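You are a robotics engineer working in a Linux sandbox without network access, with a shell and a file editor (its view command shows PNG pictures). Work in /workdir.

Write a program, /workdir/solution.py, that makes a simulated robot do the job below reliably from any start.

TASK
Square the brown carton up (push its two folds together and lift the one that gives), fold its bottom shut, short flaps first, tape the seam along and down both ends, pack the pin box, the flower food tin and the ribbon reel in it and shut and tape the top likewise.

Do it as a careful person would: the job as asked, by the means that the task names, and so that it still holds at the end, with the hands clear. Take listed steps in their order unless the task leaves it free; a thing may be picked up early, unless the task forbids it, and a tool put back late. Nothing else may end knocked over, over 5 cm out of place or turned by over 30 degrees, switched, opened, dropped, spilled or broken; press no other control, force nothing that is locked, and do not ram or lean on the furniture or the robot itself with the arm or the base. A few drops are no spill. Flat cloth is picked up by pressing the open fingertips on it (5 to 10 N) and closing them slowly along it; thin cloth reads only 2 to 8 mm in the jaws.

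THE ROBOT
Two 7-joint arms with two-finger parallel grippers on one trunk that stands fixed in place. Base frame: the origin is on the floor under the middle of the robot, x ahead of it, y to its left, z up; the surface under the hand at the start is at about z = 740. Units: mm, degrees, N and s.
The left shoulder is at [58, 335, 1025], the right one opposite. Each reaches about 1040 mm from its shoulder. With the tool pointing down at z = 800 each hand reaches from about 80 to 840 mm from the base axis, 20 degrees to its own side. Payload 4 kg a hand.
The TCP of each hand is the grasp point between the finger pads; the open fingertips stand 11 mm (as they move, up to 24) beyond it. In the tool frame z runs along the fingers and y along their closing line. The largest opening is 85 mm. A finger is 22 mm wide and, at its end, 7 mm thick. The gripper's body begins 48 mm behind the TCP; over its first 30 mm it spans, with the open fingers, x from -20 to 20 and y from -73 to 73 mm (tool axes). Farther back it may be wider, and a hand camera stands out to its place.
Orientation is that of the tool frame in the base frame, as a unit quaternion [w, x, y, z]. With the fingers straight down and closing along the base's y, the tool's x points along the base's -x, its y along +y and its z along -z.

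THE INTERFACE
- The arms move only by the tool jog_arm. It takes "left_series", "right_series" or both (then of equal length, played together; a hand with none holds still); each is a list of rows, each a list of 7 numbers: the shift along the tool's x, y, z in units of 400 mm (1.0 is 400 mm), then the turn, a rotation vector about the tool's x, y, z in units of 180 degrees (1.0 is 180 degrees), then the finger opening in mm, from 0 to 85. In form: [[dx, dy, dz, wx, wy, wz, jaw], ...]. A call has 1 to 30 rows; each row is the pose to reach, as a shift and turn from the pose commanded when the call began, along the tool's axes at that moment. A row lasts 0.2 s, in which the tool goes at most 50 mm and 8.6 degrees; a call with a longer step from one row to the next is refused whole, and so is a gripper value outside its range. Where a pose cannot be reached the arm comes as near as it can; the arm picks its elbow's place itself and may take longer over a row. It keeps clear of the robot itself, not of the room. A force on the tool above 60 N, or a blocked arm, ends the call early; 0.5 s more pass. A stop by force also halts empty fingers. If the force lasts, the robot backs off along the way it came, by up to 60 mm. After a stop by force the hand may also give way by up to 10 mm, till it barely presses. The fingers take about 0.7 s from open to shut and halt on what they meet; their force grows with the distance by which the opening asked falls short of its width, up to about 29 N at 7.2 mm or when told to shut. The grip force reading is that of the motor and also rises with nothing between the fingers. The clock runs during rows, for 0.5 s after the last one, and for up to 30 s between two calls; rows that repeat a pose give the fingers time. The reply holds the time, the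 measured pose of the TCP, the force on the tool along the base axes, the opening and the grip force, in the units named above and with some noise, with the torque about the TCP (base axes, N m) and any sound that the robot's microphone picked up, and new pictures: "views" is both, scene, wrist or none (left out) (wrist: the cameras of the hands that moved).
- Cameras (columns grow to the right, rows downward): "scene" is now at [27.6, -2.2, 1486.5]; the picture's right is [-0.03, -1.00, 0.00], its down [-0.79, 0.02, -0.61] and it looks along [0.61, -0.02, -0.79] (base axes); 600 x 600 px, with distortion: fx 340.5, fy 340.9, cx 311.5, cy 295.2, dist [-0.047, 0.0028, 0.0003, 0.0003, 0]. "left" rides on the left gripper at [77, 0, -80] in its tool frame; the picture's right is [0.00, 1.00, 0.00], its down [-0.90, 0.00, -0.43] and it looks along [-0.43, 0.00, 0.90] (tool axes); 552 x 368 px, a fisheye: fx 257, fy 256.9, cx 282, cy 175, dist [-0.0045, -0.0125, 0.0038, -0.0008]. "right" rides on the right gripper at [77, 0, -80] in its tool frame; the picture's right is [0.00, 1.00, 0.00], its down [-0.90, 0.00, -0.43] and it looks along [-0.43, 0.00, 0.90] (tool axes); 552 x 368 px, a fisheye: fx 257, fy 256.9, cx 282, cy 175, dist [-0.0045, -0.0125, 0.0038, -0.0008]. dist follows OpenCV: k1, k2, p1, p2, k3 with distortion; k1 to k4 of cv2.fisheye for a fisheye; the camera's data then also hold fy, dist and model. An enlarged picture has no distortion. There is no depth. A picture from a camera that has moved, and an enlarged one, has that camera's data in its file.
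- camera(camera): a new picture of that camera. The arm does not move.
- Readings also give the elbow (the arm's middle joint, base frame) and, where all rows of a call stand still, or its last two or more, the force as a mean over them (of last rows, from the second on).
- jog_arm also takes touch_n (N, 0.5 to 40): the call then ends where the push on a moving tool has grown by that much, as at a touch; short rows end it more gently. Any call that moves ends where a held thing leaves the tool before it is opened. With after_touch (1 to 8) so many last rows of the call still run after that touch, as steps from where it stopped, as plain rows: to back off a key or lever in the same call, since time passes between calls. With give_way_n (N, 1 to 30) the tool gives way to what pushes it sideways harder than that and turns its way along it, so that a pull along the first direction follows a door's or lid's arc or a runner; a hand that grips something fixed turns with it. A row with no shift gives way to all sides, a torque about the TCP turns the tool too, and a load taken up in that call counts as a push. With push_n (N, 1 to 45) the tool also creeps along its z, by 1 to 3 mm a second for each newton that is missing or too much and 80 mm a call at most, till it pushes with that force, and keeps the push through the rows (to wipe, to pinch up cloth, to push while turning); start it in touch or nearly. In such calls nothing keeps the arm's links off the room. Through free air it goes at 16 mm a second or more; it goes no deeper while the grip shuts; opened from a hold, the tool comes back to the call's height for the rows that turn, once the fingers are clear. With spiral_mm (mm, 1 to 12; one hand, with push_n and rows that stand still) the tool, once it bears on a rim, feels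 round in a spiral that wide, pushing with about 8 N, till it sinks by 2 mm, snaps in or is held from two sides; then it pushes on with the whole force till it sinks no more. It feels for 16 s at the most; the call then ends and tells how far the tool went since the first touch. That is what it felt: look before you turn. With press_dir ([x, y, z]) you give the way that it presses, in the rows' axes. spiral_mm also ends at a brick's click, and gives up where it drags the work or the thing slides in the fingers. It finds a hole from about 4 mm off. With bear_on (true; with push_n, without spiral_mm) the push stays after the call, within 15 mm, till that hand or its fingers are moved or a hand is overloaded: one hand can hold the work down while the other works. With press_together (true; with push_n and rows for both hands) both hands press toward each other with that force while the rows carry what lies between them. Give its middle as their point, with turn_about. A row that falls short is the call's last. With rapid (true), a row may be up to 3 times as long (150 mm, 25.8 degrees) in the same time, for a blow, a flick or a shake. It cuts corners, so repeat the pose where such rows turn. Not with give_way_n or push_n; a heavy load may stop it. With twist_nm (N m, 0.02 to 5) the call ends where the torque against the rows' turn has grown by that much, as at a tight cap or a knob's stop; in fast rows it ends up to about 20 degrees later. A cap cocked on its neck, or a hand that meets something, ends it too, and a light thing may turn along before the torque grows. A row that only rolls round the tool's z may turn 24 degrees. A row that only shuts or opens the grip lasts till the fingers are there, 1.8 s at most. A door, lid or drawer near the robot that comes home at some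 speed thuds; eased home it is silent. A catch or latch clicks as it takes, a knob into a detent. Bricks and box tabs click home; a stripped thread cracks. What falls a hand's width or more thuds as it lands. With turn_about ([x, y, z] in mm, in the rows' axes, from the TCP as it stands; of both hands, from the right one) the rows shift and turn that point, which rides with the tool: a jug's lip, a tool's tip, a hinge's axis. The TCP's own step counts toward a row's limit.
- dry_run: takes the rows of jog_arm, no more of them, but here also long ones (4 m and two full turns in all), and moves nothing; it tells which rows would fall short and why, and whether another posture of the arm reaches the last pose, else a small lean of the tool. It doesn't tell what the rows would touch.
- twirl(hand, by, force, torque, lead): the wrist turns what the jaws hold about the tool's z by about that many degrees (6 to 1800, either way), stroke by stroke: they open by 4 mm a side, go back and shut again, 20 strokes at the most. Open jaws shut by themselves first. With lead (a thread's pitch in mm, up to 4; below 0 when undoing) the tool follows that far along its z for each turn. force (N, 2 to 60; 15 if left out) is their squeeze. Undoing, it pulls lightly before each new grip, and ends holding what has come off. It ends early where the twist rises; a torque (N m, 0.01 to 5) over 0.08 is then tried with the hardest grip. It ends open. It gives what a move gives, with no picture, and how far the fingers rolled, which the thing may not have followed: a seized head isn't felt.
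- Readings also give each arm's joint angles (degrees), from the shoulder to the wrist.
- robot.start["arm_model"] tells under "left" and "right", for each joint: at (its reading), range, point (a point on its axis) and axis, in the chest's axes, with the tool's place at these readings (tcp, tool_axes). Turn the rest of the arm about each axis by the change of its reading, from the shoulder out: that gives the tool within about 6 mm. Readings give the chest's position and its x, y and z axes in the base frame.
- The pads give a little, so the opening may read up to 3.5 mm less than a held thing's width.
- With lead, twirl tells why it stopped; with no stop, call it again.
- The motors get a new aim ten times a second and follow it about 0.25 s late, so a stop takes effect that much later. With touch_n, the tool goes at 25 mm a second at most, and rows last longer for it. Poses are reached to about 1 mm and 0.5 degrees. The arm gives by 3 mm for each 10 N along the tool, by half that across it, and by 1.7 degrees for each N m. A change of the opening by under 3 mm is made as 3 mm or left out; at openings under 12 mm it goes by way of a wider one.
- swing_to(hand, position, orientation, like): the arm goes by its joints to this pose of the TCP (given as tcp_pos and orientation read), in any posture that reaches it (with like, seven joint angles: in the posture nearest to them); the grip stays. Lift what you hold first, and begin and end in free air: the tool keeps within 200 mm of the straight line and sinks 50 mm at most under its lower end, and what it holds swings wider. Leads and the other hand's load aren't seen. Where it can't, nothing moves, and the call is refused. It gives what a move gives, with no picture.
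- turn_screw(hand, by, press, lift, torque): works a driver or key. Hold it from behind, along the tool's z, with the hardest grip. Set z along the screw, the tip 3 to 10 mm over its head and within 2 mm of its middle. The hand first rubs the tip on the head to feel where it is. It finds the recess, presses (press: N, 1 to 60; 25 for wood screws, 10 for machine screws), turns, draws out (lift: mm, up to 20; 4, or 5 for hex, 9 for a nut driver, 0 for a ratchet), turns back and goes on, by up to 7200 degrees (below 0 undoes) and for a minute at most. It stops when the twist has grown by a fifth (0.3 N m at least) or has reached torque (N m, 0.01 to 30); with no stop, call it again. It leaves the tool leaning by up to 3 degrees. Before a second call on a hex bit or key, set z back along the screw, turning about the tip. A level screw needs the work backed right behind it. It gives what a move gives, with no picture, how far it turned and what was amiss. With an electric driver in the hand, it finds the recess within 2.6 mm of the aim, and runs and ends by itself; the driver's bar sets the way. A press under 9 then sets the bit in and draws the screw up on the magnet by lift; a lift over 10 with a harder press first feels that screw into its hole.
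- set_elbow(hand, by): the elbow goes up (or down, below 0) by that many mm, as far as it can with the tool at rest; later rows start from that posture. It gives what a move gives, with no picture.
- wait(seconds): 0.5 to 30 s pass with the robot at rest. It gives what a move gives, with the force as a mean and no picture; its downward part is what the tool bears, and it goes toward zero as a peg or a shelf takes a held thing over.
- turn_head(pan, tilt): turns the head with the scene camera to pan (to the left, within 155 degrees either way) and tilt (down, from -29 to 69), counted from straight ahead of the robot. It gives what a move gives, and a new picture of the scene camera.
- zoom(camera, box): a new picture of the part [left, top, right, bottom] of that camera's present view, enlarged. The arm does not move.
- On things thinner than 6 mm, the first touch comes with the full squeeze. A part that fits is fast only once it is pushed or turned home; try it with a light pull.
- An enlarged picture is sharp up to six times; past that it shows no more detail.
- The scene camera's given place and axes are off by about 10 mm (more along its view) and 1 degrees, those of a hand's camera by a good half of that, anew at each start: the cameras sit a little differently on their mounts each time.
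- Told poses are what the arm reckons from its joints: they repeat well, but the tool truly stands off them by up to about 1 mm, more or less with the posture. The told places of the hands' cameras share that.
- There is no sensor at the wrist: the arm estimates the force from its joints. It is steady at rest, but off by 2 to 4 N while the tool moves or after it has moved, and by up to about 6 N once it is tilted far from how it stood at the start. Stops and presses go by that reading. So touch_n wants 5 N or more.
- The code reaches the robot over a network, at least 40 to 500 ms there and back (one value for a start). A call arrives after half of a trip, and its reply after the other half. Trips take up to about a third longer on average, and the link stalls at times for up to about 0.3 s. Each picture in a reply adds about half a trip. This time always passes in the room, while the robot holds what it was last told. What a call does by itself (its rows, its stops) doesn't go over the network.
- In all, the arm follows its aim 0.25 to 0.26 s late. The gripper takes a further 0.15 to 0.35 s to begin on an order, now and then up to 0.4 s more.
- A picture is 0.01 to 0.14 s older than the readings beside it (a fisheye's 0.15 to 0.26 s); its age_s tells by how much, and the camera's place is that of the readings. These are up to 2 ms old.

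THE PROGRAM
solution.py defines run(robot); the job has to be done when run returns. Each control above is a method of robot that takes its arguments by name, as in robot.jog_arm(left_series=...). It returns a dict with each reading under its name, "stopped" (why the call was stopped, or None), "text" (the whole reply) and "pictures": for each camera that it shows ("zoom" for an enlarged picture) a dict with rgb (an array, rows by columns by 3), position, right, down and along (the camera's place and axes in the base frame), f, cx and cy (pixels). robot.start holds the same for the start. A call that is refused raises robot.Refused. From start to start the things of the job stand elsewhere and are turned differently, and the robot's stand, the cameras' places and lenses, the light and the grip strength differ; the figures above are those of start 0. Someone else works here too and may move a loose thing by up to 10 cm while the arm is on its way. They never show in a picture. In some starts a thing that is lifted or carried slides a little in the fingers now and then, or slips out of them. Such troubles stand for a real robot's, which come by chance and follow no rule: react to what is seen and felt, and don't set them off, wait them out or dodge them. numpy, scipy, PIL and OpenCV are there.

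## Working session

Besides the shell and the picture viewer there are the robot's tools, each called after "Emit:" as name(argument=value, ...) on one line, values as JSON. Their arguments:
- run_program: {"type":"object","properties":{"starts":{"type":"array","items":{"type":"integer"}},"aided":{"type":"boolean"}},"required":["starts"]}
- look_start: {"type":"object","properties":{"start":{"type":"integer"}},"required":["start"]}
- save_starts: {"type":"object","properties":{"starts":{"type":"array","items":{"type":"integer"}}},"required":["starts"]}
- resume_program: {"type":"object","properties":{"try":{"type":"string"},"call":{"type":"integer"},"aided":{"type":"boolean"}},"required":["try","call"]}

Start 0 reads:
time: 0.0
left_tcp_pos: [516.6, 257.3, 1039.9]
left_orientation: [0.001, -0.001, 1.0, 0.0]
left_contact_force: [0.0, 0.0, 0.0]
left_moment: [0.0, 0.0, 0.0]
left_gripper_width: 85.2
left_gripper_force: 0.1
left_joint angles: [-26.2, 33.6, -61.8, 79.3, 29.4, 84.0, 145.6]
left_elbow: [261.0, 439.1, 1378.1]
right_tcp_pos: [511.1, -184.6, 1037.7]
right_orientation: [0.0, 0.0, 1.0, 0.0]
right_contact_force: [0.0, 0.0, 0.0]
right_moment: [0.0, 0.0, 0.0]
right_gripper_width: 85.2
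right_gripper_force: 0.0
right_joint angles: [-11.5, 31.2, -50.2, 77.3, 23.7, 82.2, 142.4]
right_elbow: [268.1, -380.1, 1387.2]
chest position: [0.1, -0.1, 1025.0]
chest axes: [[1.0, 0.0004, 0.0], [-0.0004, 1.0, 0.0], [0.0, 0.0, 1.0]]
head pan, tilt: [-1.5, 52.6]
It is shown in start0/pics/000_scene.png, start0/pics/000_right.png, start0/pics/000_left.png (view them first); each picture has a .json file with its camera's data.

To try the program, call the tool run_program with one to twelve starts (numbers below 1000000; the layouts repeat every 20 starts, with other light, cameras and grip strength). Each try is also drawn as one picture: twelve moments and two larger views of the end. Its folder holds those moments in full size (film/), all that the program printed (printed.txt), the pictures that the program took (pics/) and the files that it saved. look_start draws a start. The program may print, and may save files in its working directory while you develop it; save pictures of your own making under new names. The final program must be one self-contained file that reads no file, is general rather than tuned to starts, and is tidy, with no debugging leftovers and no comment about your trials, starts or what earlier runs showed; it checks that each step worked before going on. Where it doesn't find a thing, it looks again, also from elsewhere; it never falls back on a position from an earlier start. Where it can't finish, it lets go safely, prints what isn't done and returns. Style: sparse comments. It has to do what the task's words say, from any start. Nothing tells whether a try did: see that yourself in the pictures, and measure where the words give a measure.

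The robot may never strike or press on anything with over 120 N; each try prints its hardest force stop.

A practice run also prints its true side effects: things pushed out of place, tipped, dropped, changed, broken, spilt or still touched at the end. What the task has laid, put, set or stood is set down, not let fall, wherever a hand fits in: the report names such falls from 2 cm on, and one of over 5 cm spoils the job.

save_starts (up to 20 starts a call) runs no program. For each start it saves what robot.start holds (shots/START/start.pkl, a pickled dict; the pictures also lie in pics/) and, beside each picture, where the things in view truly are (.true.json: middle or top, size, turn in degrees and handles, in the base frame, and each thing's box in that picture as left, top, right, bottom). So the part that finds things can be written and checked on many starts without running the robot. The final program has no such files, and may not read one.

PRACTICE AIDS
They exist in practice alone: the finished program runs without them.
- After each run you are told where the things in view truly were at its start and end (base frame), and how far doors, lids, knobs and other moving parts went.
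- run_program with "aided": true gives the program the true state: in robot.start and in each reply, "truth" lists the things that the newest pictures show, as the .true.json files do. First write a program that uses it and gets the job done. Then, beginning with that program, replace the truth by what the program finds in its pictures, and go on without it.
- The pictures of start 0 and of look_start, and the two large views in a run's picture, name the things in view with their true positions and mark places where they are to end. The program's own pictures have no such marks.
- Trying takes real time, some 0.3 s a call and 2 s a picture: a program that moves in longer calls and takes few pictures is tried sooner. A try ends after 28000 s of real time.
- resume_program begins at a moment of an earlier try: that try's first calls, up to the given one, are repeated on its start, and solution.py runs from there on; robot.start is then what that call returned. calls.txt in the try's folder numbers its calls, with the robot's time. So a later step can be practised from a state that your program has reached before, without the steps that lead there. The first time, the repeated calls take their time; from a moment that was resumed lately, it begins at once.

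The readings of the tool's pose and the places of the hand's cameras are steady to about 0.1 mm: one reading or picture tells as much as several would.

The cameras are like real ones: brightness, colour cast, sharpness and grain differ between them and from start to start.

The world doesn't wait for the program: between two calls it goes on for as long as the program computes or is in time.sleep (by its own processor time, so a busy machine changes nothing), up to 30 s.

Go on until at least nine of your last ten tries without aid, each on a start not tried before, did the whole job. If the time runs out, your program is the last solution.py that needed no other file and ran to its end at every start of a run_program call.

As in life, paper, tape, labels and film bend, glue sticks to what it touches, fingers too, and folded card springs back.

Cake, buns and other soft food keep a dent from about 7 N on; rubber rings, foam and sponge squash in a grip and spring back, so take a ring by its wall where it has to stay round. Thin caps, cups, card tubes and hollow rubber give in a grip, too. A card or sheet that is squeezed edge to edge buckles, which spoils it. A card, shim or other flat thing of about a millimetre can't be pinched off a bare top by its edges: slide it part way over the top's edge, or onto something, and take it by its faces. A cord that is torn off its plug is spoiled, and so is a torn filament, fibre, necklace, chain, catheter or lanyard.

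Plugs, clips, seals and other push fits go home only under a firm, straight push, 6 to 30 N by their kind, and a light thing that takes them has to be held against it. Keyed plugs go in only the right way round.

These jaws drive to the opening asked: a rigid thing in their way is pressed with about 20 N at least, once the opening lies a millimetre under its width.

```bash
cd /workdir; ls -laR . | head -50; nproc; free -g; python3 -V
```

```text
.:
total 16
drwxr-xr-x  4 agent agent 4096 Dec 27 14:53 .
drwxr-xr-x 22 root  root  4096 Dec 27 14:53 ..
drwxr-xr-x  2 agent agent 4096 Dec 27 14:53 pics
drwxr-xr-x  3 agent agent 4096 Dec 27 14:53 start0

./pics:
total 8
drwxr-xr-x 2 agent agent 4096 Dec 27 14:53 .
drwxr-xr-x 4 agent agent 4096 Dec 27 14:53 ..

./start0:
total 12
drwxr-xr-x 3 agent agent 4096 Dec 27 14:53 .
drwxr-xr-x 4 agent agent 4096 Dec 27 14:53 ..
drwxr-xr-x 2 agent agent 4096 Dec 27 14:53 pics

./start0/pics:
total 1208
drwxr-xr-x 2 agent agent   4096 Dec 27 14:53 .
drwxr-xr-x 3 agent agent   4096 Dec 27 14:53 ..
-rw-r--r-- 1 agent agent    272 Jan  1  1970 000_left.json
-rw-r--r-- 1 agent agent 313414 Jan  1  1970 000_left.png
-rw-r--r-- 1 agent agent    268 Jan  1  1970 000_right.json
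-rw-r--r-- 1 agent agent 342549 Jan  1  1970 000_right.png
-rw-r--r-- 1 agent agent    272 Jan  1  1970 000_scene.json
-rw-r--r-- 1 agent agent 556703 Jan  1  1970 000_scene.png
2
               total        used        free      shared  buff/cache   available
Mem:               3           0           3           0           0           3
Swap:              0           0           0
Python 3.13.15
```

View /workdir/start0/pics/000_scene.png

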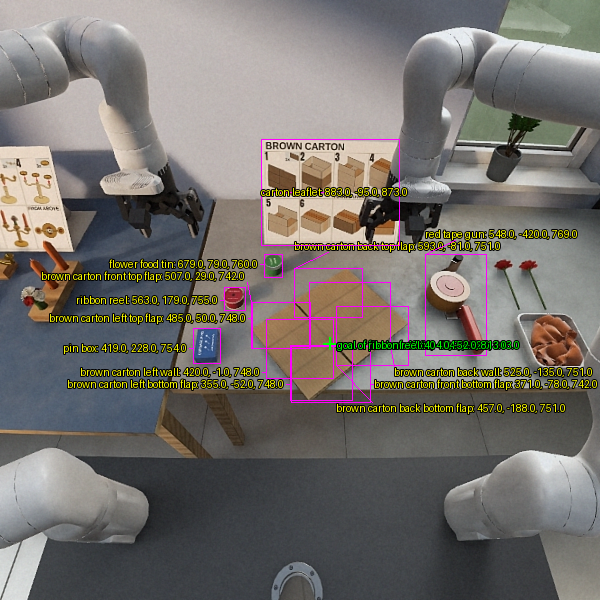

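View /workdir/start0/pics/000_right.png

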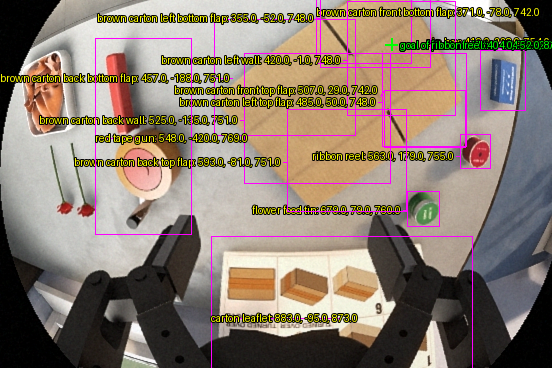

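View /workdir/start0/pics/000_left.png

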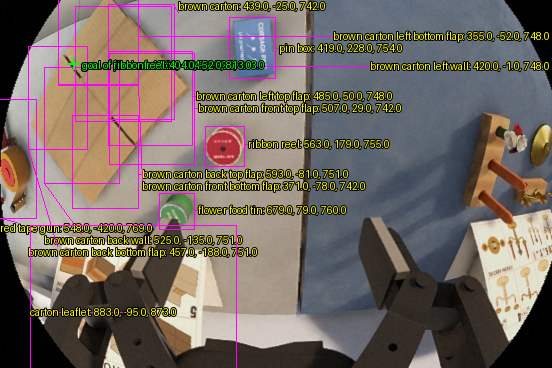

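Emit:
save_starts(starts=[0,1,2,3,4,5,6,7,8,9,10,11,12,13,14,15,16,17,18,19])

```text
shots/0: start.pkl, pics/000_scene.true.json, pics/000_right.true.json, pics/000_left.true.json
shots/1: start.pkl, pics/000_scene.true.json, pics/000_right.true.json, pics/000_left.true.json
shots/2: start.pkl, pics/000_scene.true.json, pics/000_right.true.json, pics/000_left.true.json
shots/3: start.pkl, pics/000_scene.true.json, pics/000_right.true.json, pics/000_left.true.json
shots/4: start.pkl, pics/000_scene.true.json, pics/000_right.true.json, pics/000_left.true.json
shots/5: start.pkl, pics/000_scene.true.json, pics/000_right.true.json, pics/000_left.true.json
shots/6: start.pkl, pics/000_scene.true.json, pics/000_right.true.json, pics/000_left.true.json
shots/7: start.pkl, pics/000_scene.true.json, pics/000_right.true.json, pics/000_left.true.json
shots/8: start.pkl, pics/000_scene.true.json, pics/000_right.true.json, pics/000_left.true.json
shots/9: start.pkl, pics/000_scene.true.json, pics/000_right.true.json, pics/000_left.true.json
shots/10: start.pkl, pics/000_scene.true.json, pics/000_right.true.json, pics/000_left.true.json
shots/11: start.pkl, pics/000_scene.true.json, pics/000_right.true.json, pics/000_left.true.json
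shots/12: start.pkl, pics/000_scene.true.json, pics/000_right.true.json, pics/000_left.true.json
shots/13: start.pkl, pics/000_scene.true.json, pics/000_right.true.json, pics/000_left.true.json
shots/14: start.pkl, pics/000_scene.true.json, pics/000_right.true.json, pics/000_left.true.json
shots/15: start.pkl, pics/000_scene.true.json, pics/000_right.true.json, pics/000_left.true.json
shots/16: start.pkl, pics/000_scene.true.json, pics/000_right.true.json, pics/000_left.true.json
shots/17: start.pkl, pics/000_scene.true.json, pics/000_right.true.json, pics/000_left.true.json
shots/18: start.pkl, pics/000_scene.true.json, pics/000_right.true.json, pics/000_left.true.json
shots/19: start.pkl, pics/000_scene.true.json, pics/000_right.true.json, pics/000_left.true.json
```

```bash
cd /workdir; cat start0/pics/*.json; pip list 2>/dev/null
```

```text
{"position": [440.0, 257.0, 1119.3], "right": [-0.0034, 1.0, -0.0007], "down": [0.9021, 0.0034, 0.4314], "along": [0.4314, 0.0009, -0.9022], "f": 257.0, "cx": 282.0, "cy": 175.0, "fy": 256.9, "dist": [-0.0045, -0.0125, 0.0038, -0.0008], "model": "fisheye", "age_s": 0.198}{"position": [434.4, -185.5, 1117.3], "right": [-0.0025, 1.0, 0.0008], "down": [0.9029, 0.0019, 0.43], "along": [0.43, 0.0018, -0.9029], "f": 257.0, "cx": 282.0, "cy": 175.0, "fy": 256.9, "dist": [-0.0045, -0.0125, 0.0038, -0.0008], "model": "fisheye", "age_s": 0.171}{"position": [27.6, -2.2, 1486.5], "right": [-0.0251, -0.9997, 0.0], "down": [-0.7942, 0.0199, -0.6073], "along": [0.6071, -0.0152, -0.7945], "f": 340.5, "cx": 311.5, "cy": 295.2, "fy": 340.9, "dist": [-0.047, 0.0028, 0.0003, 0.0003, 0], "model": "radial", "age_s": 0.043}
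```

```bash
cd /workdir; ls shots/0 shots/0/pics; python3 - <<'E'
import json,pickle
d=pickle.load(open('shots/0/start.pkl','rb'))
for k,v in d.items():
    if k=='pictures':
        for c,p in v.items(): print(c,{a:(b if a!='rgb' else b.shape) for a,b in p.items()})
    else: print(k,repr(v)[:1500])
t=json.load(open('shots/0/pics/000_scene.true.json'))
for o in (t if isinstance(t,list) else t.items()): print(o)
E
python3 -c "
import cv2,scipy,numpy,PIL;print(cv2.__version__,scipy.__version__,numpy.__version__)
import importlib
for m in ['matplotlib','mujoco','torch','sklearn','skimage','numba']:
    print(m, importlib.util.find_spec(m) is not None)"; which gcc g++ cc
```

```text
shots/0:
pics
start.pkl

shots/0/pics:
000_left.json
000_left.png
000_left.true.json
000_right.json
000_right.png
000_right.true.json
000_scene.json
000_scene.png
000_scene.true.json
stopped None
text 'time: 0.0\nleft_tcp_pos: [516.6, 257.3, 1039.9]\nleft_orientation: [0.001, -0.001, 1.0, 0.0]\nleft_contact_force: [0.0, 0.0, 0.0]\nleft_moment: [0.0, 0.0, 0.0]\nleft_gripper_width: 85.2\nleft_gripper_force: 0.1\nleft_joint angles: [-26.2, 33.6, -61.8, 79.3, 29.4, 84.0, 145.6]\nleft_elbow: [261.0, 439.1, 1378.1]\nright_tcp_pos: [511.1, -184.6, 1037.7]\nright_orientation: [0.0, 0.0, 1.0, 0.0]\nright_contact_force: [0.0, 0.0, 0.0]\nright_moment: [0.0, 0.0, 0.0]\nright_gripper_width: 85.2\nright_gripper_force: 0.0\nright_joint angles: [-11.5, 31.2, -50.2, 77.3, 23.7, 82.2, 142.4]\nright_elbow: [268.1, -380.1, 1387.2]\nchest position: [0.1, -0.1, 1025.0]\nchest axes: [[1.0, 0.0004, 0.0], [-0.0004, 1.0, 0.0], [0.0, 0.0, 1.0]]\nhead pan, tilt: [-1.5, 52.6]'
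time 0.0
left_tcp_pos [516.6, 257.3, 1039.9]
left_orientation [0.001, -0.001, 1.0, 0.0]
left_contact_force [0.0, 0.0, 0.0]
left_moment [0.0, 0.0, 0.0]
left_gripper_width 85.2
left_gripper_force 0.1
left_joint angles [-26.2, 33.6, -61.8, 79.3, 29.4, 84.0, 145.6]
left_elbow [261.0, 439.1, 1378.1]
right_tcp_pos [511.1, -184.6, 1037.7]
right_orientation [0.0, 0.0, 1.0, 0.0]
right_contact_force [0.0, 0.0, 0.0]
right_moment [0.0, 0.0, 0.0]
right_gripper_width 85.2
right_gripper_force 0.0
right_joint angles [-11.5, 31.2, -50.2, 77.3, 23.7, 82.2, 142.4]
right_elbow [268.1, -380.1, 1387.2]
chest position [0.1, -0.1, 1025.0]
chest axes [[1.0, 0.0004, 0.0], [-0.0004, 1.0, 0.0], [0.0, 0.0, 1.0]]
head pan, tilt [-1.5, 52.6]
scene {'position': array([  27.6,   -2.2, 1486.5]), 'right': array([-0.0251, -0.9997,  0.    ]), 'down': array([-0.7942,  0.0199, -0.6073]), 'along': array([ 0.6071, -0.0152, -0.7945]), 'f': 340.5, 'cx': 311.5, 'cy': 295.2, 'fy': 340.9, 'dist': array([-0.047 ,  0.0028,  0.0003,  0.0003,  0.    ]), 'model': 'radial', 'age_s': 0.043, 'rgb': (600, 600, 3)}
right {'position': array([ 434.4, -185.5, 1117.3]), 'right': array([-2.5e-03,  1.0e+00,  8.0e-04]), 'down': array([0.9029, 0.0019, 0.43  ]), 'along': array([ 0.43  ,  0.0018, -0.9029]), 'f': 257.0, 'cx': 282.0, 'cy': 175.0, 'fy': 256.9, 'dist': array([-0.0045, -0.0125,  0.0038, -0.0008]), 'model': 'fisheye', 'age_s': 0.171, 'rgb': (368, 552, 3)}
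left {'position': array([ 440. ,  257. , 1119.3]), 'right': array([-3.4e-03,  1.0e+00, -7.0e-04]), 'down': array([0.9021, 0.0034, 0.4314]), 'along': array([ 4.314e-01,  9.000e-04, -9.022e-01]), 'f': 257.0, 'cx': 282.0, 'cy': 175.0, 'fy': 256.9, 'dist': array([-0.0045, -0.0125,  0.0038, -0.0008]), 'model': 'fisheye', 'age_s': 0.198, 'rgb': (368, 552, 3)}
arm_model {'left': {'at': [-26.2, 33.6, -61.8, 79.28, 29.39, 84.02, 145.6], 'range': [[-175.0, 175.0], [-126.0, 126.0], [-175.0, 175.0], [2.0, 145.0], [-175.0, 175.0], [-117.0, 117.0], [-175.0, 175.0]], 'point': [[60.0, 330.0, -128.4], [57.6, 334.8, 0.0], [159.3, 392.0, 175.2], [260.9, 438.6, 353.6], [429.3, 316.9, 335.4], [516.2, 257.4, 324.6], [516.5, 257.1, 157.1]], 'axis': [[0.0, 0.0, -1.0], [-0.4416, 0.8972, 0.0], [0.4966, 0.2444, 0.8329], [0.45, 0.7481, -0.4878], [0.8217, -0.5608, -0.102], [0.5638, 0.8259, 0.0005], [0.002, -0.0008, -1.0]], 'slides': [False, False, False, False, False, False, False], 'tcp': [516.7, 257.0, 15.1], 'tool_axes': [[-1.0, -0.0014, -0.002], [-0.0014, 1.0, -0.0008], [0.002, -0.0008, -1.0]]}, 'right': {'at': [-11.49, 31.18, -50.16, 77.29, 23.65, 82.21, 142.39], 'range': [[-175.0, 175.0], [-126.0, 126.0], [-175.0, 175.0], [2.0, 145.0], [-175.0, 175.0], [-117.0, 117.0], [-175.0, 175.0]], 'point': [[60.0, -330.0, -128.4], [58.9, -335.3, 0.0], [164.4, -363.2, 180.0], [267.9, -380.1, 362.5], [428.1, -249.2, 336.8], [511.2, -185.0, 322.5], [511.1, -184.8, 155.0]], 'axis': [[0.0, 0.0, 1.0], [0.1991, 0.98, 0.0], [-0.5074, 0.1031, -0.8555], [-0.5161, 0.7587, 0.3975], [-0.7848, -0.6048, 0.1353], [-0.6104, 0.7921, 0.0], [-0.0002, -0.0002, 1.0]], 'slides': [False, False, False, False, False, False, False], 'tcp': [511.1, -184.8, 13.0], 'tool_axes': [[-1.0, -0.0002, -0.0002], [-0.0002, 1.0, 0.0002], [0.0002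, 0.0002, -1.0]]}}
('time_s', 0.0)
('things', [{'name': 'brown carton', 'centre': [439.0, -25.0, 742.0], 'size': [200.0, 101.0, 4.0], 'yaw': -52.0, 'tilt': 0, 'foot_top_z': [740.0, 743.0]}, {'name': 'pin box', 'centre': [419.0, 228.0, 754.0], 'size': [80.0, 50.0, 28.0], 'yaw': 4.0, 'tilt': 0, 'foot_top_z': [740.0, 768.0], 'box': [193, 328, 220, 363]}, {'name': 'brown carton inside', 'top': [404.0, -52.0, 813.0], 'size': [188.0, 128.0], 'yaw': -52.0}, {'name': 'flower food tin', 'centre': [679.0, 79.0, 760.0], 'size': [52.0, 52.0, 40.0], 'yaw': 15.0, 'tilt': 0, 'foot_top_z': [740.0, 780.0], 'box': [264, 254, 282, 277]}, {'name': 'ribbon reel', 'centre': [563.0, 179.0, 755.0], 'size': [54.0, 54.0, 30.0], 'yaw': -91.0, 'tilt': 0, 'foot_top_z': [740.0, 770.0], 'box': [224, 287, 245, 310]}, {'name': 'brown carton back wall', 'centre': [525.0, -135.0, 751.0], 'moves': 'turns', 'axis': [-0.79, -0.62, 0.0], 'pivot': [587.0, -213.0, 749.0], 'now': 178.0, 'shut_open': [90.0, 0.0], 'box': [309, 282, 390, 346]}, {'name': 'brown carton back bottom flap', 'centre': [457.0, -188.0, 751.0], 'handles': [[456.0, -230.0, 751.0]], 'moves': 'turns', 'axis': [0.62, -0.79, 0.0], 'pivot': [485.0, -166.0, 751.0], 'now': 0.0, 'shut_open': [90.0, 0.0], 'box': [336, 306, 408, 365]}, {'name': 'brown carton back top flap', 'centre': [593.0, -81.0, 751.0], 'handles': [[615.0, -64.0, 751.0]], 'moves': 'turns', 'axis': [-0.62, 0.79, 0.0], 'pivot': [565.0, -103.0, 751.0], 'now': 0.0, 'shut_open': [90.0, 0.0], 'box': [294, 268, 362, 317]}, {'name': 'brown carton front bottom flap', 'centre': [371.0, -78.0, 742.0], 'handles': [[329.0, -70.0, 742.0]], 'moves': 'turns', 'axis': [-0.62, 0.79, 0.0], 'pivot': [399.0, -56.0, 742.0], 'now': 0.0, 'shut_open': [90.0, 0.0], 'box': [291, 346, 370, 402]}, {'name': 'brown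 carton left bottom flap', 'centre': [355.0, -52.0, 748.0], 'handles': [[348.0, -87.0, 749.0]], 'moves': 'turns', 'axis': [0.62, -0.79, 0.03], 'pivot': [383.0, -30.0, 748.0], 'now': 0.0, 'shut_open': [90.0, 0.0], 'box': [290, 345, 352, 400]}, {'name': 'brown carton left wall', 'centre': [420.0, -1.0, 748.0], 'moves': 'turns', 'axis': [-0.79, -0.62, 0.0], 'pivot': [463.0, -56.0, 749.0], 'now': 2.0, 'shut_open': [90.0, 0.0], 'box': [266, 319, 333, 378]}, {'name': 'brown carton left top flap', 'centre': [485.0, 50.0, 748.0], 'handles': [[506.0, 67.0, 748.0]], 'moves': 'turns', 'axis': [-0.62, 0.79, -0.03], 'pivot': [457.0, 28.0, 748.0], 'now': 0.0, 'shut_open': [90.0, 0.0], 'box': [252, 302, 309, 348]}, {'name': 'red tape gun', 'centre': [548.0, -420.0, 769.0], 'size': [307.0, 125.0, 58.0], 'yaw': 3.0, 'tilt': 0, 'foot_top_z': [740.0, 798.0], 'handles': [[455.0, -442.0, 769.0]], 'box': [425, 254, 486, 355]}, {'name': 'brown carton front top flap', 'centre': [507.0, 29.0, 742.0], 'handles': [[528.0, 45.0, 742.0]], 'moves': 'turns', 'axis': [0.62, -0.79, 0.0], 'pivot': [479.0, 7.0, 742.0], 'now': 0.0, 'shut_open': [90.0, 0.0], 'box': [251, 302, 310, 348]}, {'name': 'carton leaflet', 'centre': [883.0, -95.0, 873.0], 'size': [420.0, 193.0, 265.0], 'yaw': -89.0, 'tilt': 0, 'foot_top_z': [740.0, 1005.0], 'box': [261, 139, 399, 245]}])
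4.12.0 1.16.1 2.3.5
matplotlib False
mujoco True
torch False
sklearn False
skimage False
numba Falsewhich: no gcc in (/usr/local/sbin:/usr/local/bin:/usr/sbin:/usr/bin:/sbin:/bin)
which: no g++ in (/usr/local/sbin:/usr/local/bin:/usr/sbin:/usr/bin:/sbin:/bin)
which: no cc in (/usr/local/sbin:/usr/local/bin:/usr/sbin:/usr/bin:/sbin:/bin)
```

```bash
cd /workdir; python3 - <<'E'
import json,pickle
for s in range(20):
    T={}
    for c in ['scene','left','right']:
        t=json.load(open(f'shots/{s}/pics/000_{c}.true.json'))
        for o in t['things']: T[o['name']]=o
    out=[]
    for n,o in T.items():
        if 'moves' in o: continue
        out.append(f"{n.replace('brown ','').replace('flower food ','')}:{[int(x) for x in o.get('centre',o.get('top'))]} {[int(x) for x in o['size']] if ('carton' in n and 'leaf' not in n) or s<3 else ''} y{int(o['yaw'])}")
    print(s,' | '.join(sorted(out)))
E
python3 - <<'E'
import cv2,numpy as np
ims=[cv2.imread(f'/workdir/shots/{s}/pics/000_scene.png')[130:430,100:550] for s in range(20)]
cv2.imwrite('/workdir/m.png',np.vstack([np.hstack(ims[i*4:i*4+4]) for i in range(5)]))
E
```

```text
0 carton inside:[404, -52, 813] [188, 128] y-52 | carton leaflet:[883, -95, 873] [420, 193, 265] y-89 | carton:[439, -25, 742] [200, 101, 4] y-52 | pin box:[419, 228, 754] [80, 50, 28] y4 | red tape gun:[548, -420, 769] [307, 125, 58] y3 | ribbon reel:[563, 179, 755] [54, 54, 30] y-91 | tin:[679, 79, 760] [52, 52, 40] y15
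1 carton inside:[589, -103, 813] [188, 128] y-107 | carton leaflet:[890, -253, 873] [420, 193, 265] y-96 | carton:[632, -116, 742] [200, 101, 4] y-107 | pin box:[611, 165, 754] [80, 50, 28] y25 | red tape gun:[583, -467, 769] [307, 125, 58] y24 | ribbon reel:[517, 134, 755] [54, 54, 30] y102 | tin:[639, 52, 760] [52, 52, 40] y-78
2 carton inside:[521, -94, 813] [188, 128] y-99 | carton leaflet:[836, -218, 873] [420, 193, 265] y-86 | carton:[565, -100, 742] [200, 101, 4] y-99 | pin box:[639, 122, 754] [80, 50, 28] y135 | red tape gun:[536, -480, 769] [307, 125, 58] y8 | ribbon reel:[401, 127, 755] [54, 54, 30] y130 | tin:[490, 107, 760] [52, 52, 40] y-126
3 carton inside:[593, -104, 813] [188, 128] y-137 | carton leaflet:[883, -216, 873]  y-93 | pin box:[744, 79, 754]  y94 | red tape gun:[676, -522, 769]  y-1 | ribbon reel:[423, 131, 755]  y137 | tin:[567, 114, 760]  y166
4 carton inside:[538, -48, 813] [188, 128] y-106 | carton leaflet:[906, -133, 873]  y-101 | pin box:[610, 143, 754]  y65 | red tape gun:[565, -409, 769]  y15 | ribbon reel:[742, 213, 755]  y-147 | tin:[467, 168, 760]  y-161
5 carton inside:[475, -131, 813] [188, 128] y-70 | carton:[517, -116, 742] [200, 101, 4] y-70 | pin box:[727, -40, 754]  y148 | ribbon reel:[460, 128, 755]  y172 | tin:[593, 137, 760]  y49
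6 carton inside:[401, 34, 813] [188, 128] y-86 | carton:[445, 37, 742] [200, 101, 4] y-86 | pin box:[654, 214, 754]  y95 | ribbon reel:[576, 235, 755]  y-167 | tin:[455, 216, 760]  y-168
7 carton inside:[417, -115, 813] [188, 128] y-99 | carton leaflet:[787, -129, 873]  y-89 | carton:[461, -122, 742] [200, 101, 4] y-99 | pin box:[606, 139, 754]  y51 | red tape gun:[554, -464, 769]  y14 | ribbon reel:[386, 126, 755]  y124 | tin:[494, 133, 760]  y37
8 carton inside:[449, -120, 813] [188, 128] y-101 | carton:[493, -128, 742] [200, 101, 4] y-101 | pin box:[662, 96, 754]  y66 | red tape gun:[566, -491, 769]  y24 | ribbon reel:[679, -22, 755]  y-111 | taped posy:[569, 576, 795]  y90 | tin:[534, 107, 760]  y-9
9 carton inside:[439, -34, 813] [188, 128] y-107 | carton:[481, -47, 742] [200, 101, 4] y-107 | pin box:[618, 125, 754]  y-50 | red tape gun:[499, -430, 769]  y12 | ribbon reel:[374, 197, 755]  y-62 | tin:[466, 131, 760]  y83
10 carton inside:[494, 37, 813] [188, 128] y-118 | pin box:[689, 220, 754]  y-55 | ribbon reel:[433, 223, 755]  y64 | tin:[578, 237, 760]  y-160
11 carton inside:[506, -102, 813] [188, 128] y-72 | carton:[549, -88, 742] [200, 101, 4] y-72 | pin box:[716, 137, 754]  y4 | red tape gun:[602, -517, 769]  y29 | ribbon reel:[479, 129, 755]  y-138 | tin:[725, 14, 760]  y-149
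12 carton inside:[452, -126, 813] [188, 128] y-103 | carton:[496, -136, 742] [200, 101, 4] y-103 | pin box:[633, 124, 754]  y15 | red tape gun:[574, -470, 769]  y4 | ribbon reel:[482, 111, 755]  y-47 | tin:[606, 38, 760]  y119
13 carton inside:[472, -142, 813] [188, 128] y6 | carton leaflet:[811, -71, 873]  y-83 | carton:[467, -98, 742] [200, 101, 4] y6 | pin box:[368, 156, 754]  y-93 | red tape gun:[536, -392, 769]  y-5 | ribbon reel:[456, 149, 755]  y-159 | tin:[541, 117, 760]  y106
14 carton inside:[529, -55, 813] [188, 128] y-91 | carton leaflet:[874, -41, 873]  y-92 | pin box:[685, 227, 754]  y-97 | red tape gun:[572, -439, 769]  y20 | ribbon reel:[661, 112, 755]  y152 | tin:[493, 144, 760]  y115
15 carton inside:[412, -90, 813] [188, 128] y-81 | carton leaflet:[833, -41, 873]  y-96 | carton:[456, -83, 742] [200, 101, 4] y-81 | pin box:[534, 169, 754]  y-51 | red tape gun:[620, -481, 769]  y2 | ribbon reel:[377, 152, 755]  y-99 | tin:[437, 76, 760]  y175
16 carton inside:[467, -89, 813] [188, 128] y-83 | carton leaflet:[780, -33, 873]  y-92 | carton:[511, -84, 742] [200, 101, 4] y-83 | pin box:[443, 114, 754]  y-156 | red tape gun:[515, -395, 769]  y16 | ribbon reel:[601, 239, 755]  y-6 | tin:[543, 85, 760]  y-176
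17 carton inside:[456, -110, 813] [188, 128] y-78 | carton:[499, -101, 742] [200, 101, 4] y-78 | pin box:[734, -28, 754]  y145 | red tape gun:[659, -468, 769]  y3 | ribbon reel:[649, 195, 755]  y54 | tin:[517, 142, 760]  y13
18 carton inside:[597, -17, 813] [188, 128] y-114 | carton leaflet:[887, -76, 873]  y-96 | carton:[638, -35, 742] [200, 101, 4] y-114 | pin box:[608, 184, 754]  y132 | red tape gun:[586, -401, 769]  y1 | ribbon reel:[436, 92, 755]  y-175 | taped posy:[569, 676, 795]  y90 | tin:[789, 249, 760]  y-75
19 carton inside:[622, -116, 813] [188, 128] y177 | pin box:[477, 153, 754]  y134 | red tape gun:[576, -496, 769]  y10 | ribbon reel:[711, 145, 755]  y110 | tin:[746, 60, 760]  y12
```

View /workdir/m.png

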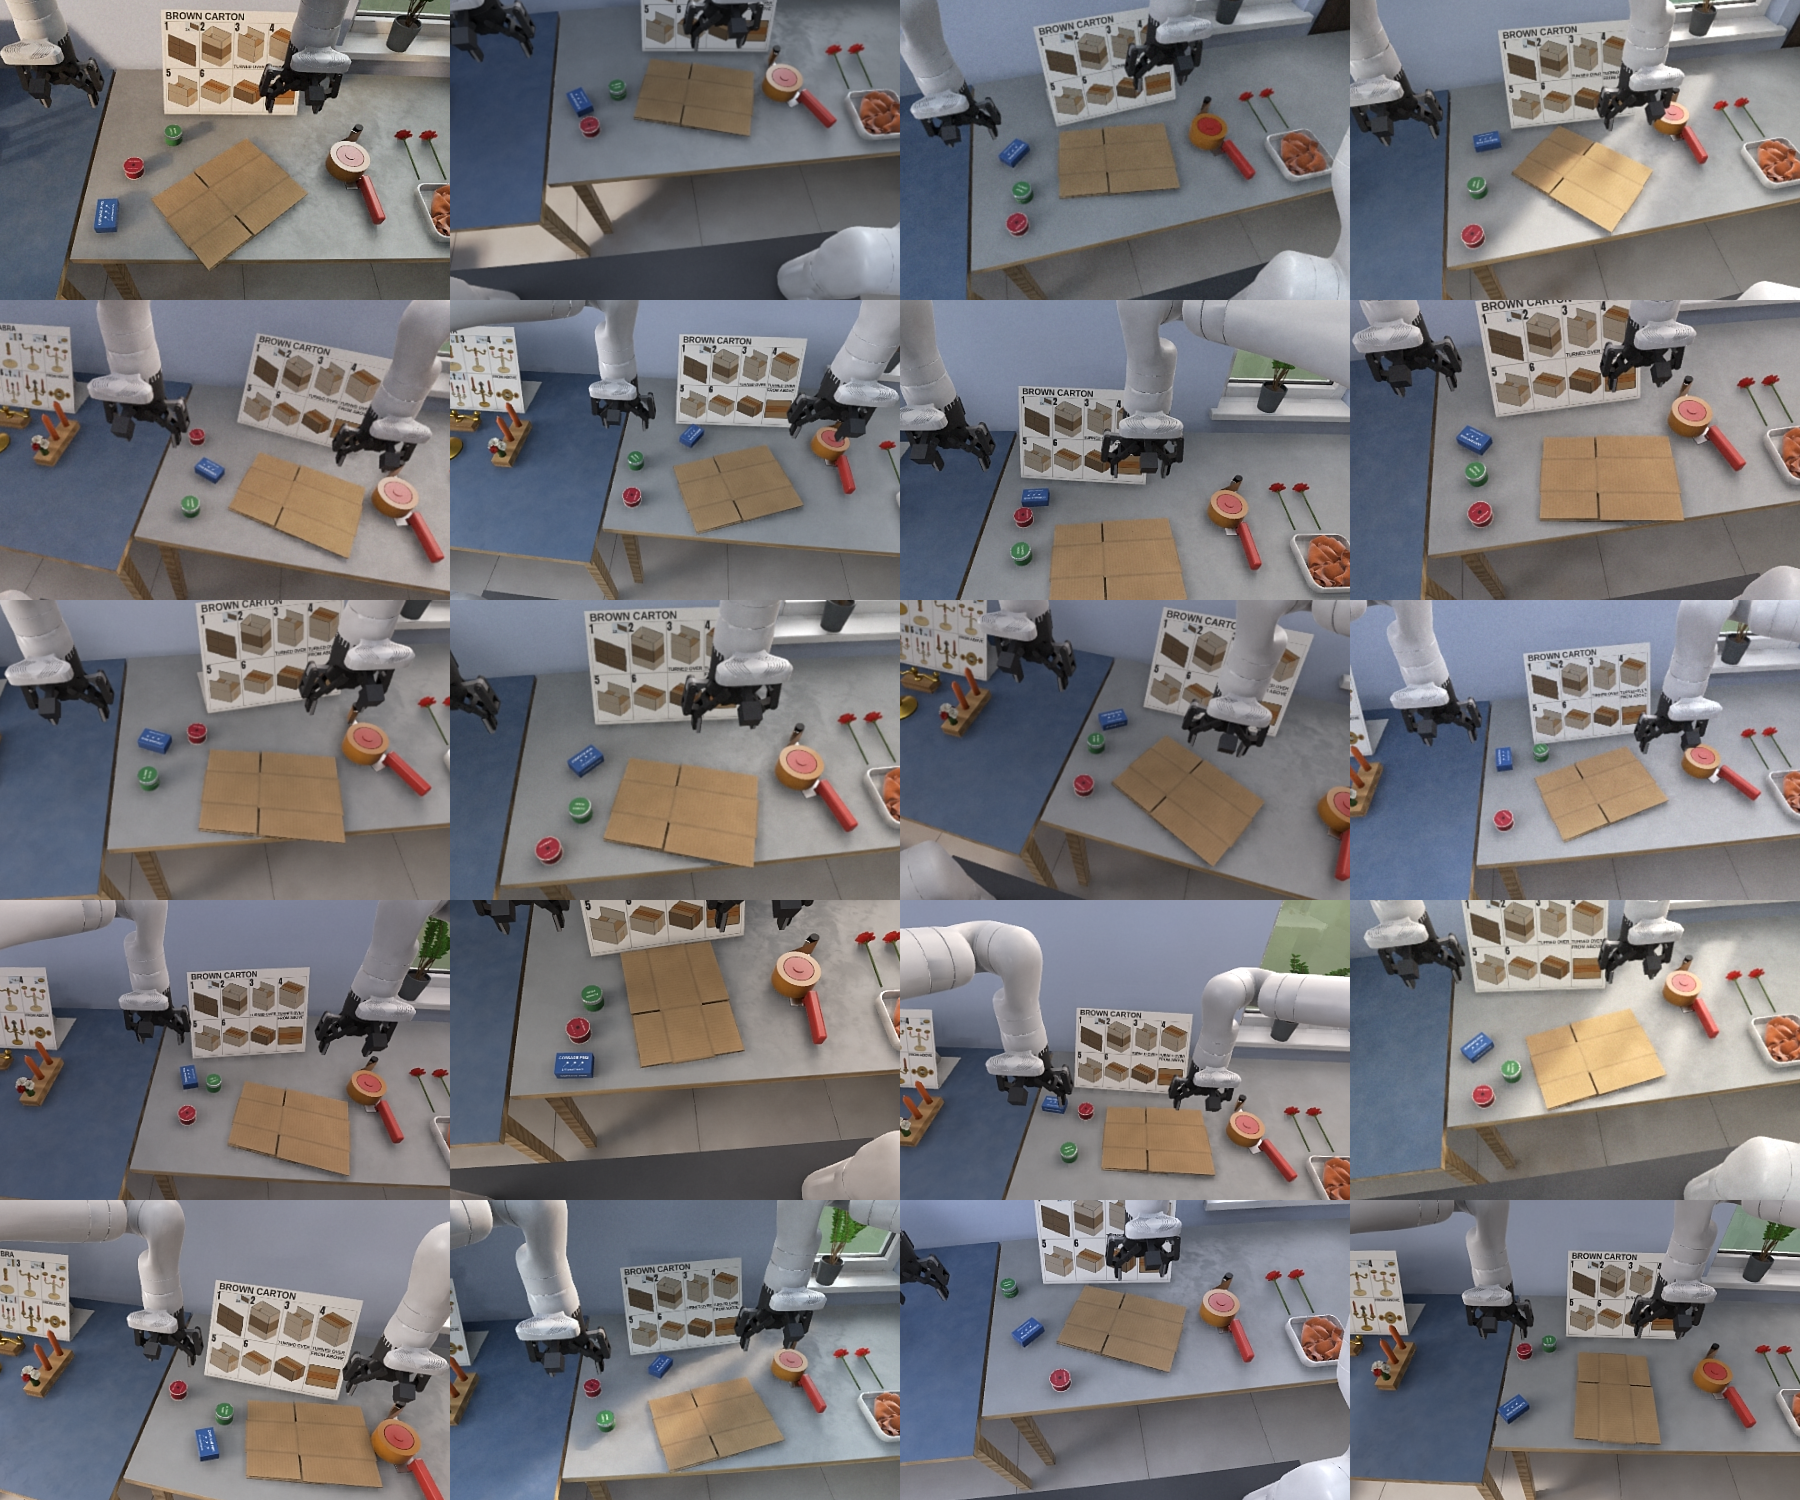

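```bash
cd /workdir; cat > solution.py <<'E'
import numpy as np, os, time, json
from scipy.spatial.transform import Rotation as Rot
def run(robot):
    print(os.getcwd(), os.listdir('.'), os.path.exists('/workdir/shots'))
    r=robot.jog_arm(left_series=[[0,0.05*i,-0.02*i,0,0,0,85] for i in range(1,5)], right_series=[[0.03*i,-0.12*i,-0.03*i,0,0,0,85] for i in range(1,5)],views='scene')
    print(r['text'])
    print({k:v for k,v in r.items() if k not in('text','pictures')})
    robot.zoom(camera='scene',box=[255,125,405,255])
    robot.zoom(camera='scene',box=[240,255,420,415])
    robot.zoom(camera='scene',box=[400,245,510,365])
E
```

```text
(no output)
```

Emit:
run_program(starts=[0], aided=true)

```text
start 0: the program crashed; ended at 0 s after 1 calls; force stops 0; side effects: none; picture: runs/002_start0/film.png
truly, at the start (base frame, mm): brown carton middle [439.0, -25.0, 742.0], turned -52.0 degrees; pin box middle [419.0, 228.0, 754.0], turned 4.0 degrees; brown carton inside top [404.0, -52.0, 813.0], turned -52.0 degrees; flower food tin middle [679.0, 79.0, 760.0], turned 15.0 degrees; ribbon reel middle [563.0, 179.0, 755.0], turned -91.0 degrees; brown carton back wall middle [525.0, -135.0, 751.0], turned to 178.0 degrees (shut 90.0, open 0.0); brown carton back bottom flap middle [457.0, -188.0, 751.0], turned to 0.0 degrees (shut 90.0, open 0.0); brown carton back top flap middle [593.0, -81.0, 751.0], turned to 0.0 degrees (shut 90.0, open 0.0); brown carton front bottom flap middle [371.0, -78.0, 742.0], turned to 0.0 degrees (shut 90.0, open 0.0); brown carton left bottom flap middle [355.0, -52.0, 748.0], turned to 0.0 degrees (shut 90.0, open 0.0); brown carton left wall middle [420.0, -1.0, 748.0], turned to 2.0 degrees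 (shut 90.0, open 0.0); brown carton left top flap middle [485.0, 50.0, 748.0], turned to 0.0 degrees (shut 90.0, open 0.0); red tape gun middle [548.0, -420.0, 769.0], turned 3.0 degrees; brown carton front top flap middle [507.0, 29.0, 742.0], turned to 0.0 degrees (shut 90.0, open 0.0); carton leaflet middle [883.0, -95.0, 873.0], turned -89.0 degrees
truly, at the end (base frame, mm): brown carton middle [439.0, -25.0, 742.0], turned -52.0 degrees; pin box middle [419.0, 228.0, 754.0], turned 4.0 degrees; brown carton inside top [404.0, -52.0, 813.0], turned -52.0 degrees; flower food tin middle [679.0, 79.0, 760.0], turned 15.0 degrees; ribbon reel middle [563.0, 179.0, 755.0], turned -91.0 degrees; brown carton back wall middle [525.0, -135.0, 751.0], turned to 178.0 degrees (shut 90.0, open 0.0); brown carton back bottom flap middle [457.0, -188.0, 751.0], turned to 0.0 degrees (shut 90.0, open 0.0); brown carton back top flap middle [593.0, -81.0, 751.0], turned to 0.0 degrees (shut 90.0, open 0.0); brown carton front bottom flap middle [371.0, -78.0, 742.0], turned to 0.0 degrees (shut 90.0, open 0.0); brown carton left bottom flap middle [355.0, -52.0, 748.0], turned to 0.0 degrees (shut 90.0, open 0.0); brown carton left wall middle [420.0, -1.0, 748.0], turned to 2.0 degrees (shut 90.0, open 0.0); brown carton left top flap middle [485.0, 50.0, 748.0], turned to 0.0 degrees (shut 90.0, open 0.0); red tape gun middle [548.0, -420.0, 769.0], turned 3.0 degrees; brown carton front top flap middle [507.0, 29.0, 742.0], turned to 0.0 degrees (shut 90.0, open 0.0); carton leaflet middle [883.0, -95.0, 873.0], turned -89.0 degrees
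truly, parts that move: brown carton back wall turns from 90 (shut) to 0 (open) degrees: 178 at the start, 178 to 178 on the way, 178 at the end; brown carton back bottom flap turns from 90 (shut) to 0 (open) degrees: 0 at the start, 0 to 0 on the way, 0 at the end; brown carton back top flap turns from 90 (shut) to 0 (open) degrees: 0 at the start, 0 to 0 on the way, 0 at the end; brown carton front bottom flap turns from 90 (shut) to 0 (open) degrees: 0 at the start, 0 to 0 on the way, 0 at the end; brown carton left bottom flap turns from 90 (shut) to 0 (open) degrees: 0 at the start, 0 to 0 on the way, 0 at the end; brown carton left wall turns from 90 (shut) to 0 (open) degrees: 2 at the start, 2 to 2 on the way, 2 at the end; brown carton left top flap turns from 90 (shut) to 0 (open) degrees: 0 at the start, 0 to 0 on the way, 0 at the end; brown carton front top flap turns from 90 (shut) to 0 (open) degrees: 0 at the start, 0 to 0 on the way, 0 at the end
/workdir/runs/002_start0 ['.link', 'solution.py', 'printed.txt', 'pics'] True
Traceback (most recent call last):
  File "solution.py", line 5, in run
    r=robot.jog_arm(left_series=[[0,0.05*i,-0.02*i,0,0,0,85] for i in range(1,5)], right_series=[[0.03*i,-0.12*i,-0.03*i,0,0,0,85] for i in range(1,5)],views='scene')
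Refused: row 1 steps farther than a row can; nothing moved
```

```bash
mkdir -p /workdir/dev; cd /workdir; cat > dev/lib.py <<'E'
import numpy as np, cv2, json, os, pickle
from scipy.spatial.transform import Rotation as Rot
np.set_printoptions(precision=1, suppress=True, linewidth=200)
A=lambda *a: np.array(a,float)
X,Y,Z=np.eye(3)
def unit(v): v=np.asarray(v,float); return v/np.linalg.norm(v)
def rot(axis,deg): return Rot.from_rotvec(unit(axis)*np.radians(deg)).as_matrix()
def q2m(q): return Rot.from_quat([q[1],q[2],q[3],q[0]]).as_matrix()
def m2q(m): q=Rot.from_matrix(m).as_quat(); return [float(q[3]),float(q[0]),float(q[1]),float(q[2])]
def frame(z,y=None,x=None):
    z=unit(z)
    if y is not None:
        y=unit(np.asarray(y,float)-z*np.dot(y,z)); x=np.cross(y,z)
    else:
        x=unit(np.asarray(x,float)-z*np.dot(x,z)); y=np.cross(z,x)
    return np.column_stack([x,y,z])
DOWN=frame(-Z,y=Y)
def down(yaw): return rot(Z,yaw)@DOWN
def angle(R1,R2): return np.degrees(Rot.from_matrix(R1.T@R2).magnitude())
HANDS=('left','right')
class Bot:
    def __init__(s,robot):
        s.robot=robot; s.r=robot.start; s.p={}; s.R={}; s.jaw={}
        s.truth={}
        s.take(robot.start)
        for h in HANDS:
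            s.sync(h); s.jaw[h]=min(85,s.r[h+'_gripper_width'])
    def take(s,r):
        if 'left_tcp_pos' in r: s.r=r
        t=r.get('truth')
        if t:
            for o in (t['things'] if isinstance(t,dict) else t): s.truth[o['name'].replace('brown carton ','')]=o
        return r
    def pos(s,h): return np.array(s.r[h+'_tcp_pos'],float)
    def ori(s,h): return q2m(s.r[h+'_orientation'])
    def force(s,h): return np.array(s.r[h+'_contact_force'],float)
    def width(s,h): return s.r[h+'_gripper_width']
    def joints(s,h): return np.array(s.r[h+'_joint angles'],float)
    def sync(s,h): s.p[h]=s.pos(h); s.R[h]=s.ori(h)
    def show(s,tag=''):
        o=f"[{s.r['time']:.0f}] {tag}"
        for h in HANDS: o+=f" | {h[0]} {s.pos(h)} F{s.force(h)} w{s.width(h):.1f}"
        if s.r.get('stopped'): o+=' STOP '+str(s.r['stopped'])[:150]
        for k in s.r:
            if 'sound' in k: o+=f' {k}:{s.r[k]}'
        print(o,flush=True)
    def row(s,h,p,R,j):
        d=s.R[h].T@(p-s.p[h])/400
        w=Rot.from_matrix(s.R[h].T@R).as_rotvec()/np.pi
        return [float(v) for v in (*d,*w,np.clip(j,0,85))]
    def play(s,rows,**kw):
        n=max(len(v) for v in rows.values())
        rows={h:v+[v[-1]]*(n-len(v)) for h,v in rows.items()}
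        views=kw.pop('views',None)
        for i in range(0,n,30):
            a={h+'_series':[s.row(h,*w) for w in v[i:i+30]] for h,v in rows.items()}
            if views and i+30>=n: a['views']=views
            r=s.take(s.robot.jog_arm(**a,**kw))
            for h,v in rows.items():
                s.p[h],s.R[h],s.jaw[h]=v[min(n,i+30)-1]
                if r['stopped'] or 'push_n' in kw or 'give_way_n' in kw: s.sync(h)
            if r['stopped']: break
        return r
    def path(s,ways,step=40,turn=8,hold=0,**kw):
        n=max(len(v) for v in ways.values())
        cur={h:(s.p[h],s.R[h],s.jaw[h]) for h in ways}; rows={h:[] for h in ways}
        for i in range(n):
            nxt={}
            for h,v in ways.items():
                w=tuple(v[i])+(None,)*3 if i<len(v) else (None,)*3
                nxt[h]=tuple(c if x is None else x for x,c in zip(w[:3],cur[h]))
            m=max(1,*[int(np.ceil(max(np.linalg.norm(nxt[h][0]-cur[h][0])/step,angle(cur[h][1],nxt[h][1])/turn)-1e-6)) for h in ways])
            for h in ways:
                (p0,R0,j0),(p1,R1,j1)=cur[h],nxt[h]
                rv=Rot.from_matrix(R0.T@R1).as_rotvec()
                for k in range(1,m+1):
                    t=k/m; rows[h].append((p0+(np.asarray(p1,float)-p0)*t,R0@Rot.from_rotvec(rv*t).as_matrix(),j0+(j1-j0)*t))
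                cur[h]=rows[h][-1]
        for h in rows: rows[h]+=[rows[h][-1]]*hold
        return s.play(rows,**kw)
    def move(s,h,p=None,R=None,j=None,**kw): return s.path({h:[(p,R,j)]},**kw)
    def grip(s,h,j,**kw): return s.play({h:[(s.p[h],s.R[h],j)]},**kw)
    def cam(s,c): return s.take(s.robot.camera(camera=c))['pictures'][c]
    def zoom(s,c,box): return s.take(s.robot.zoom(camera=c,box=[int(v) for v in box]))['pictures']['zoom']
def project(c,P):
    P=np.asarray(P,float); d=P-c['position']
    x,y,z=d@c['right'],d@c['down'],d@c['along']
    k=c.get('dist')
    if c.get('model')=='fisheye':
        r=np.hypot(x,y)+1e-9; t=np.arctan2(r,z); t2=t*t
        g=t*(1+t2*(k[0]+t2*(k[1]+t2*(k[2]+t2*k[3]))))/r; x,y=x*g,y*g
    else:
        x,y=x/z,y/z
        if k is not None:
            r2=x*x+y*y; g=1+r2*(k[0]+r2*(k[1]+r2*k[4]))
            x,y=x*g+2*k[2]*x*y+k[3]*(r2+2*x*x),y*g+k[2]*(r2+2*y*y)+2*k[3]*x*y
    return np.stack([c['cx']+c['f']*x,c['cy']+c.get('fy',c['f'])*y],-1)
def zoom_at(b,cam,c,P,half):
    u,v=project(c,P); return b.zoom(cam,[u-half,v-half,u+half,v+half])
E
cat > solution.py <<'E'
import sys; sys.path.insert(0,'/workdir/dev')
from lib import *
def run(robot):
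    b=Bot(robot)
    r=b.path({'left':[(A(450,350,1100),)],'right':[(A(400,-400,1100),)]},views='scene')
    print(r['text'][:1500]); print([k for k in r])
    z=b.zoom('scene',[255,125,405,255]); print({k:v for k,v in z.items() if k!='rgb'},z['rgb'].shape)
    r=b.move('right',A(570,-420,920),views='wrist')
    z=b.zoom('right',[150,10,400,260])
    b.move('right',A(600,-400,900),down(0)@rot(Y,-0))
    z=b.zoom('right',[200,60,360,220])
E
```

```text
(no output)
```

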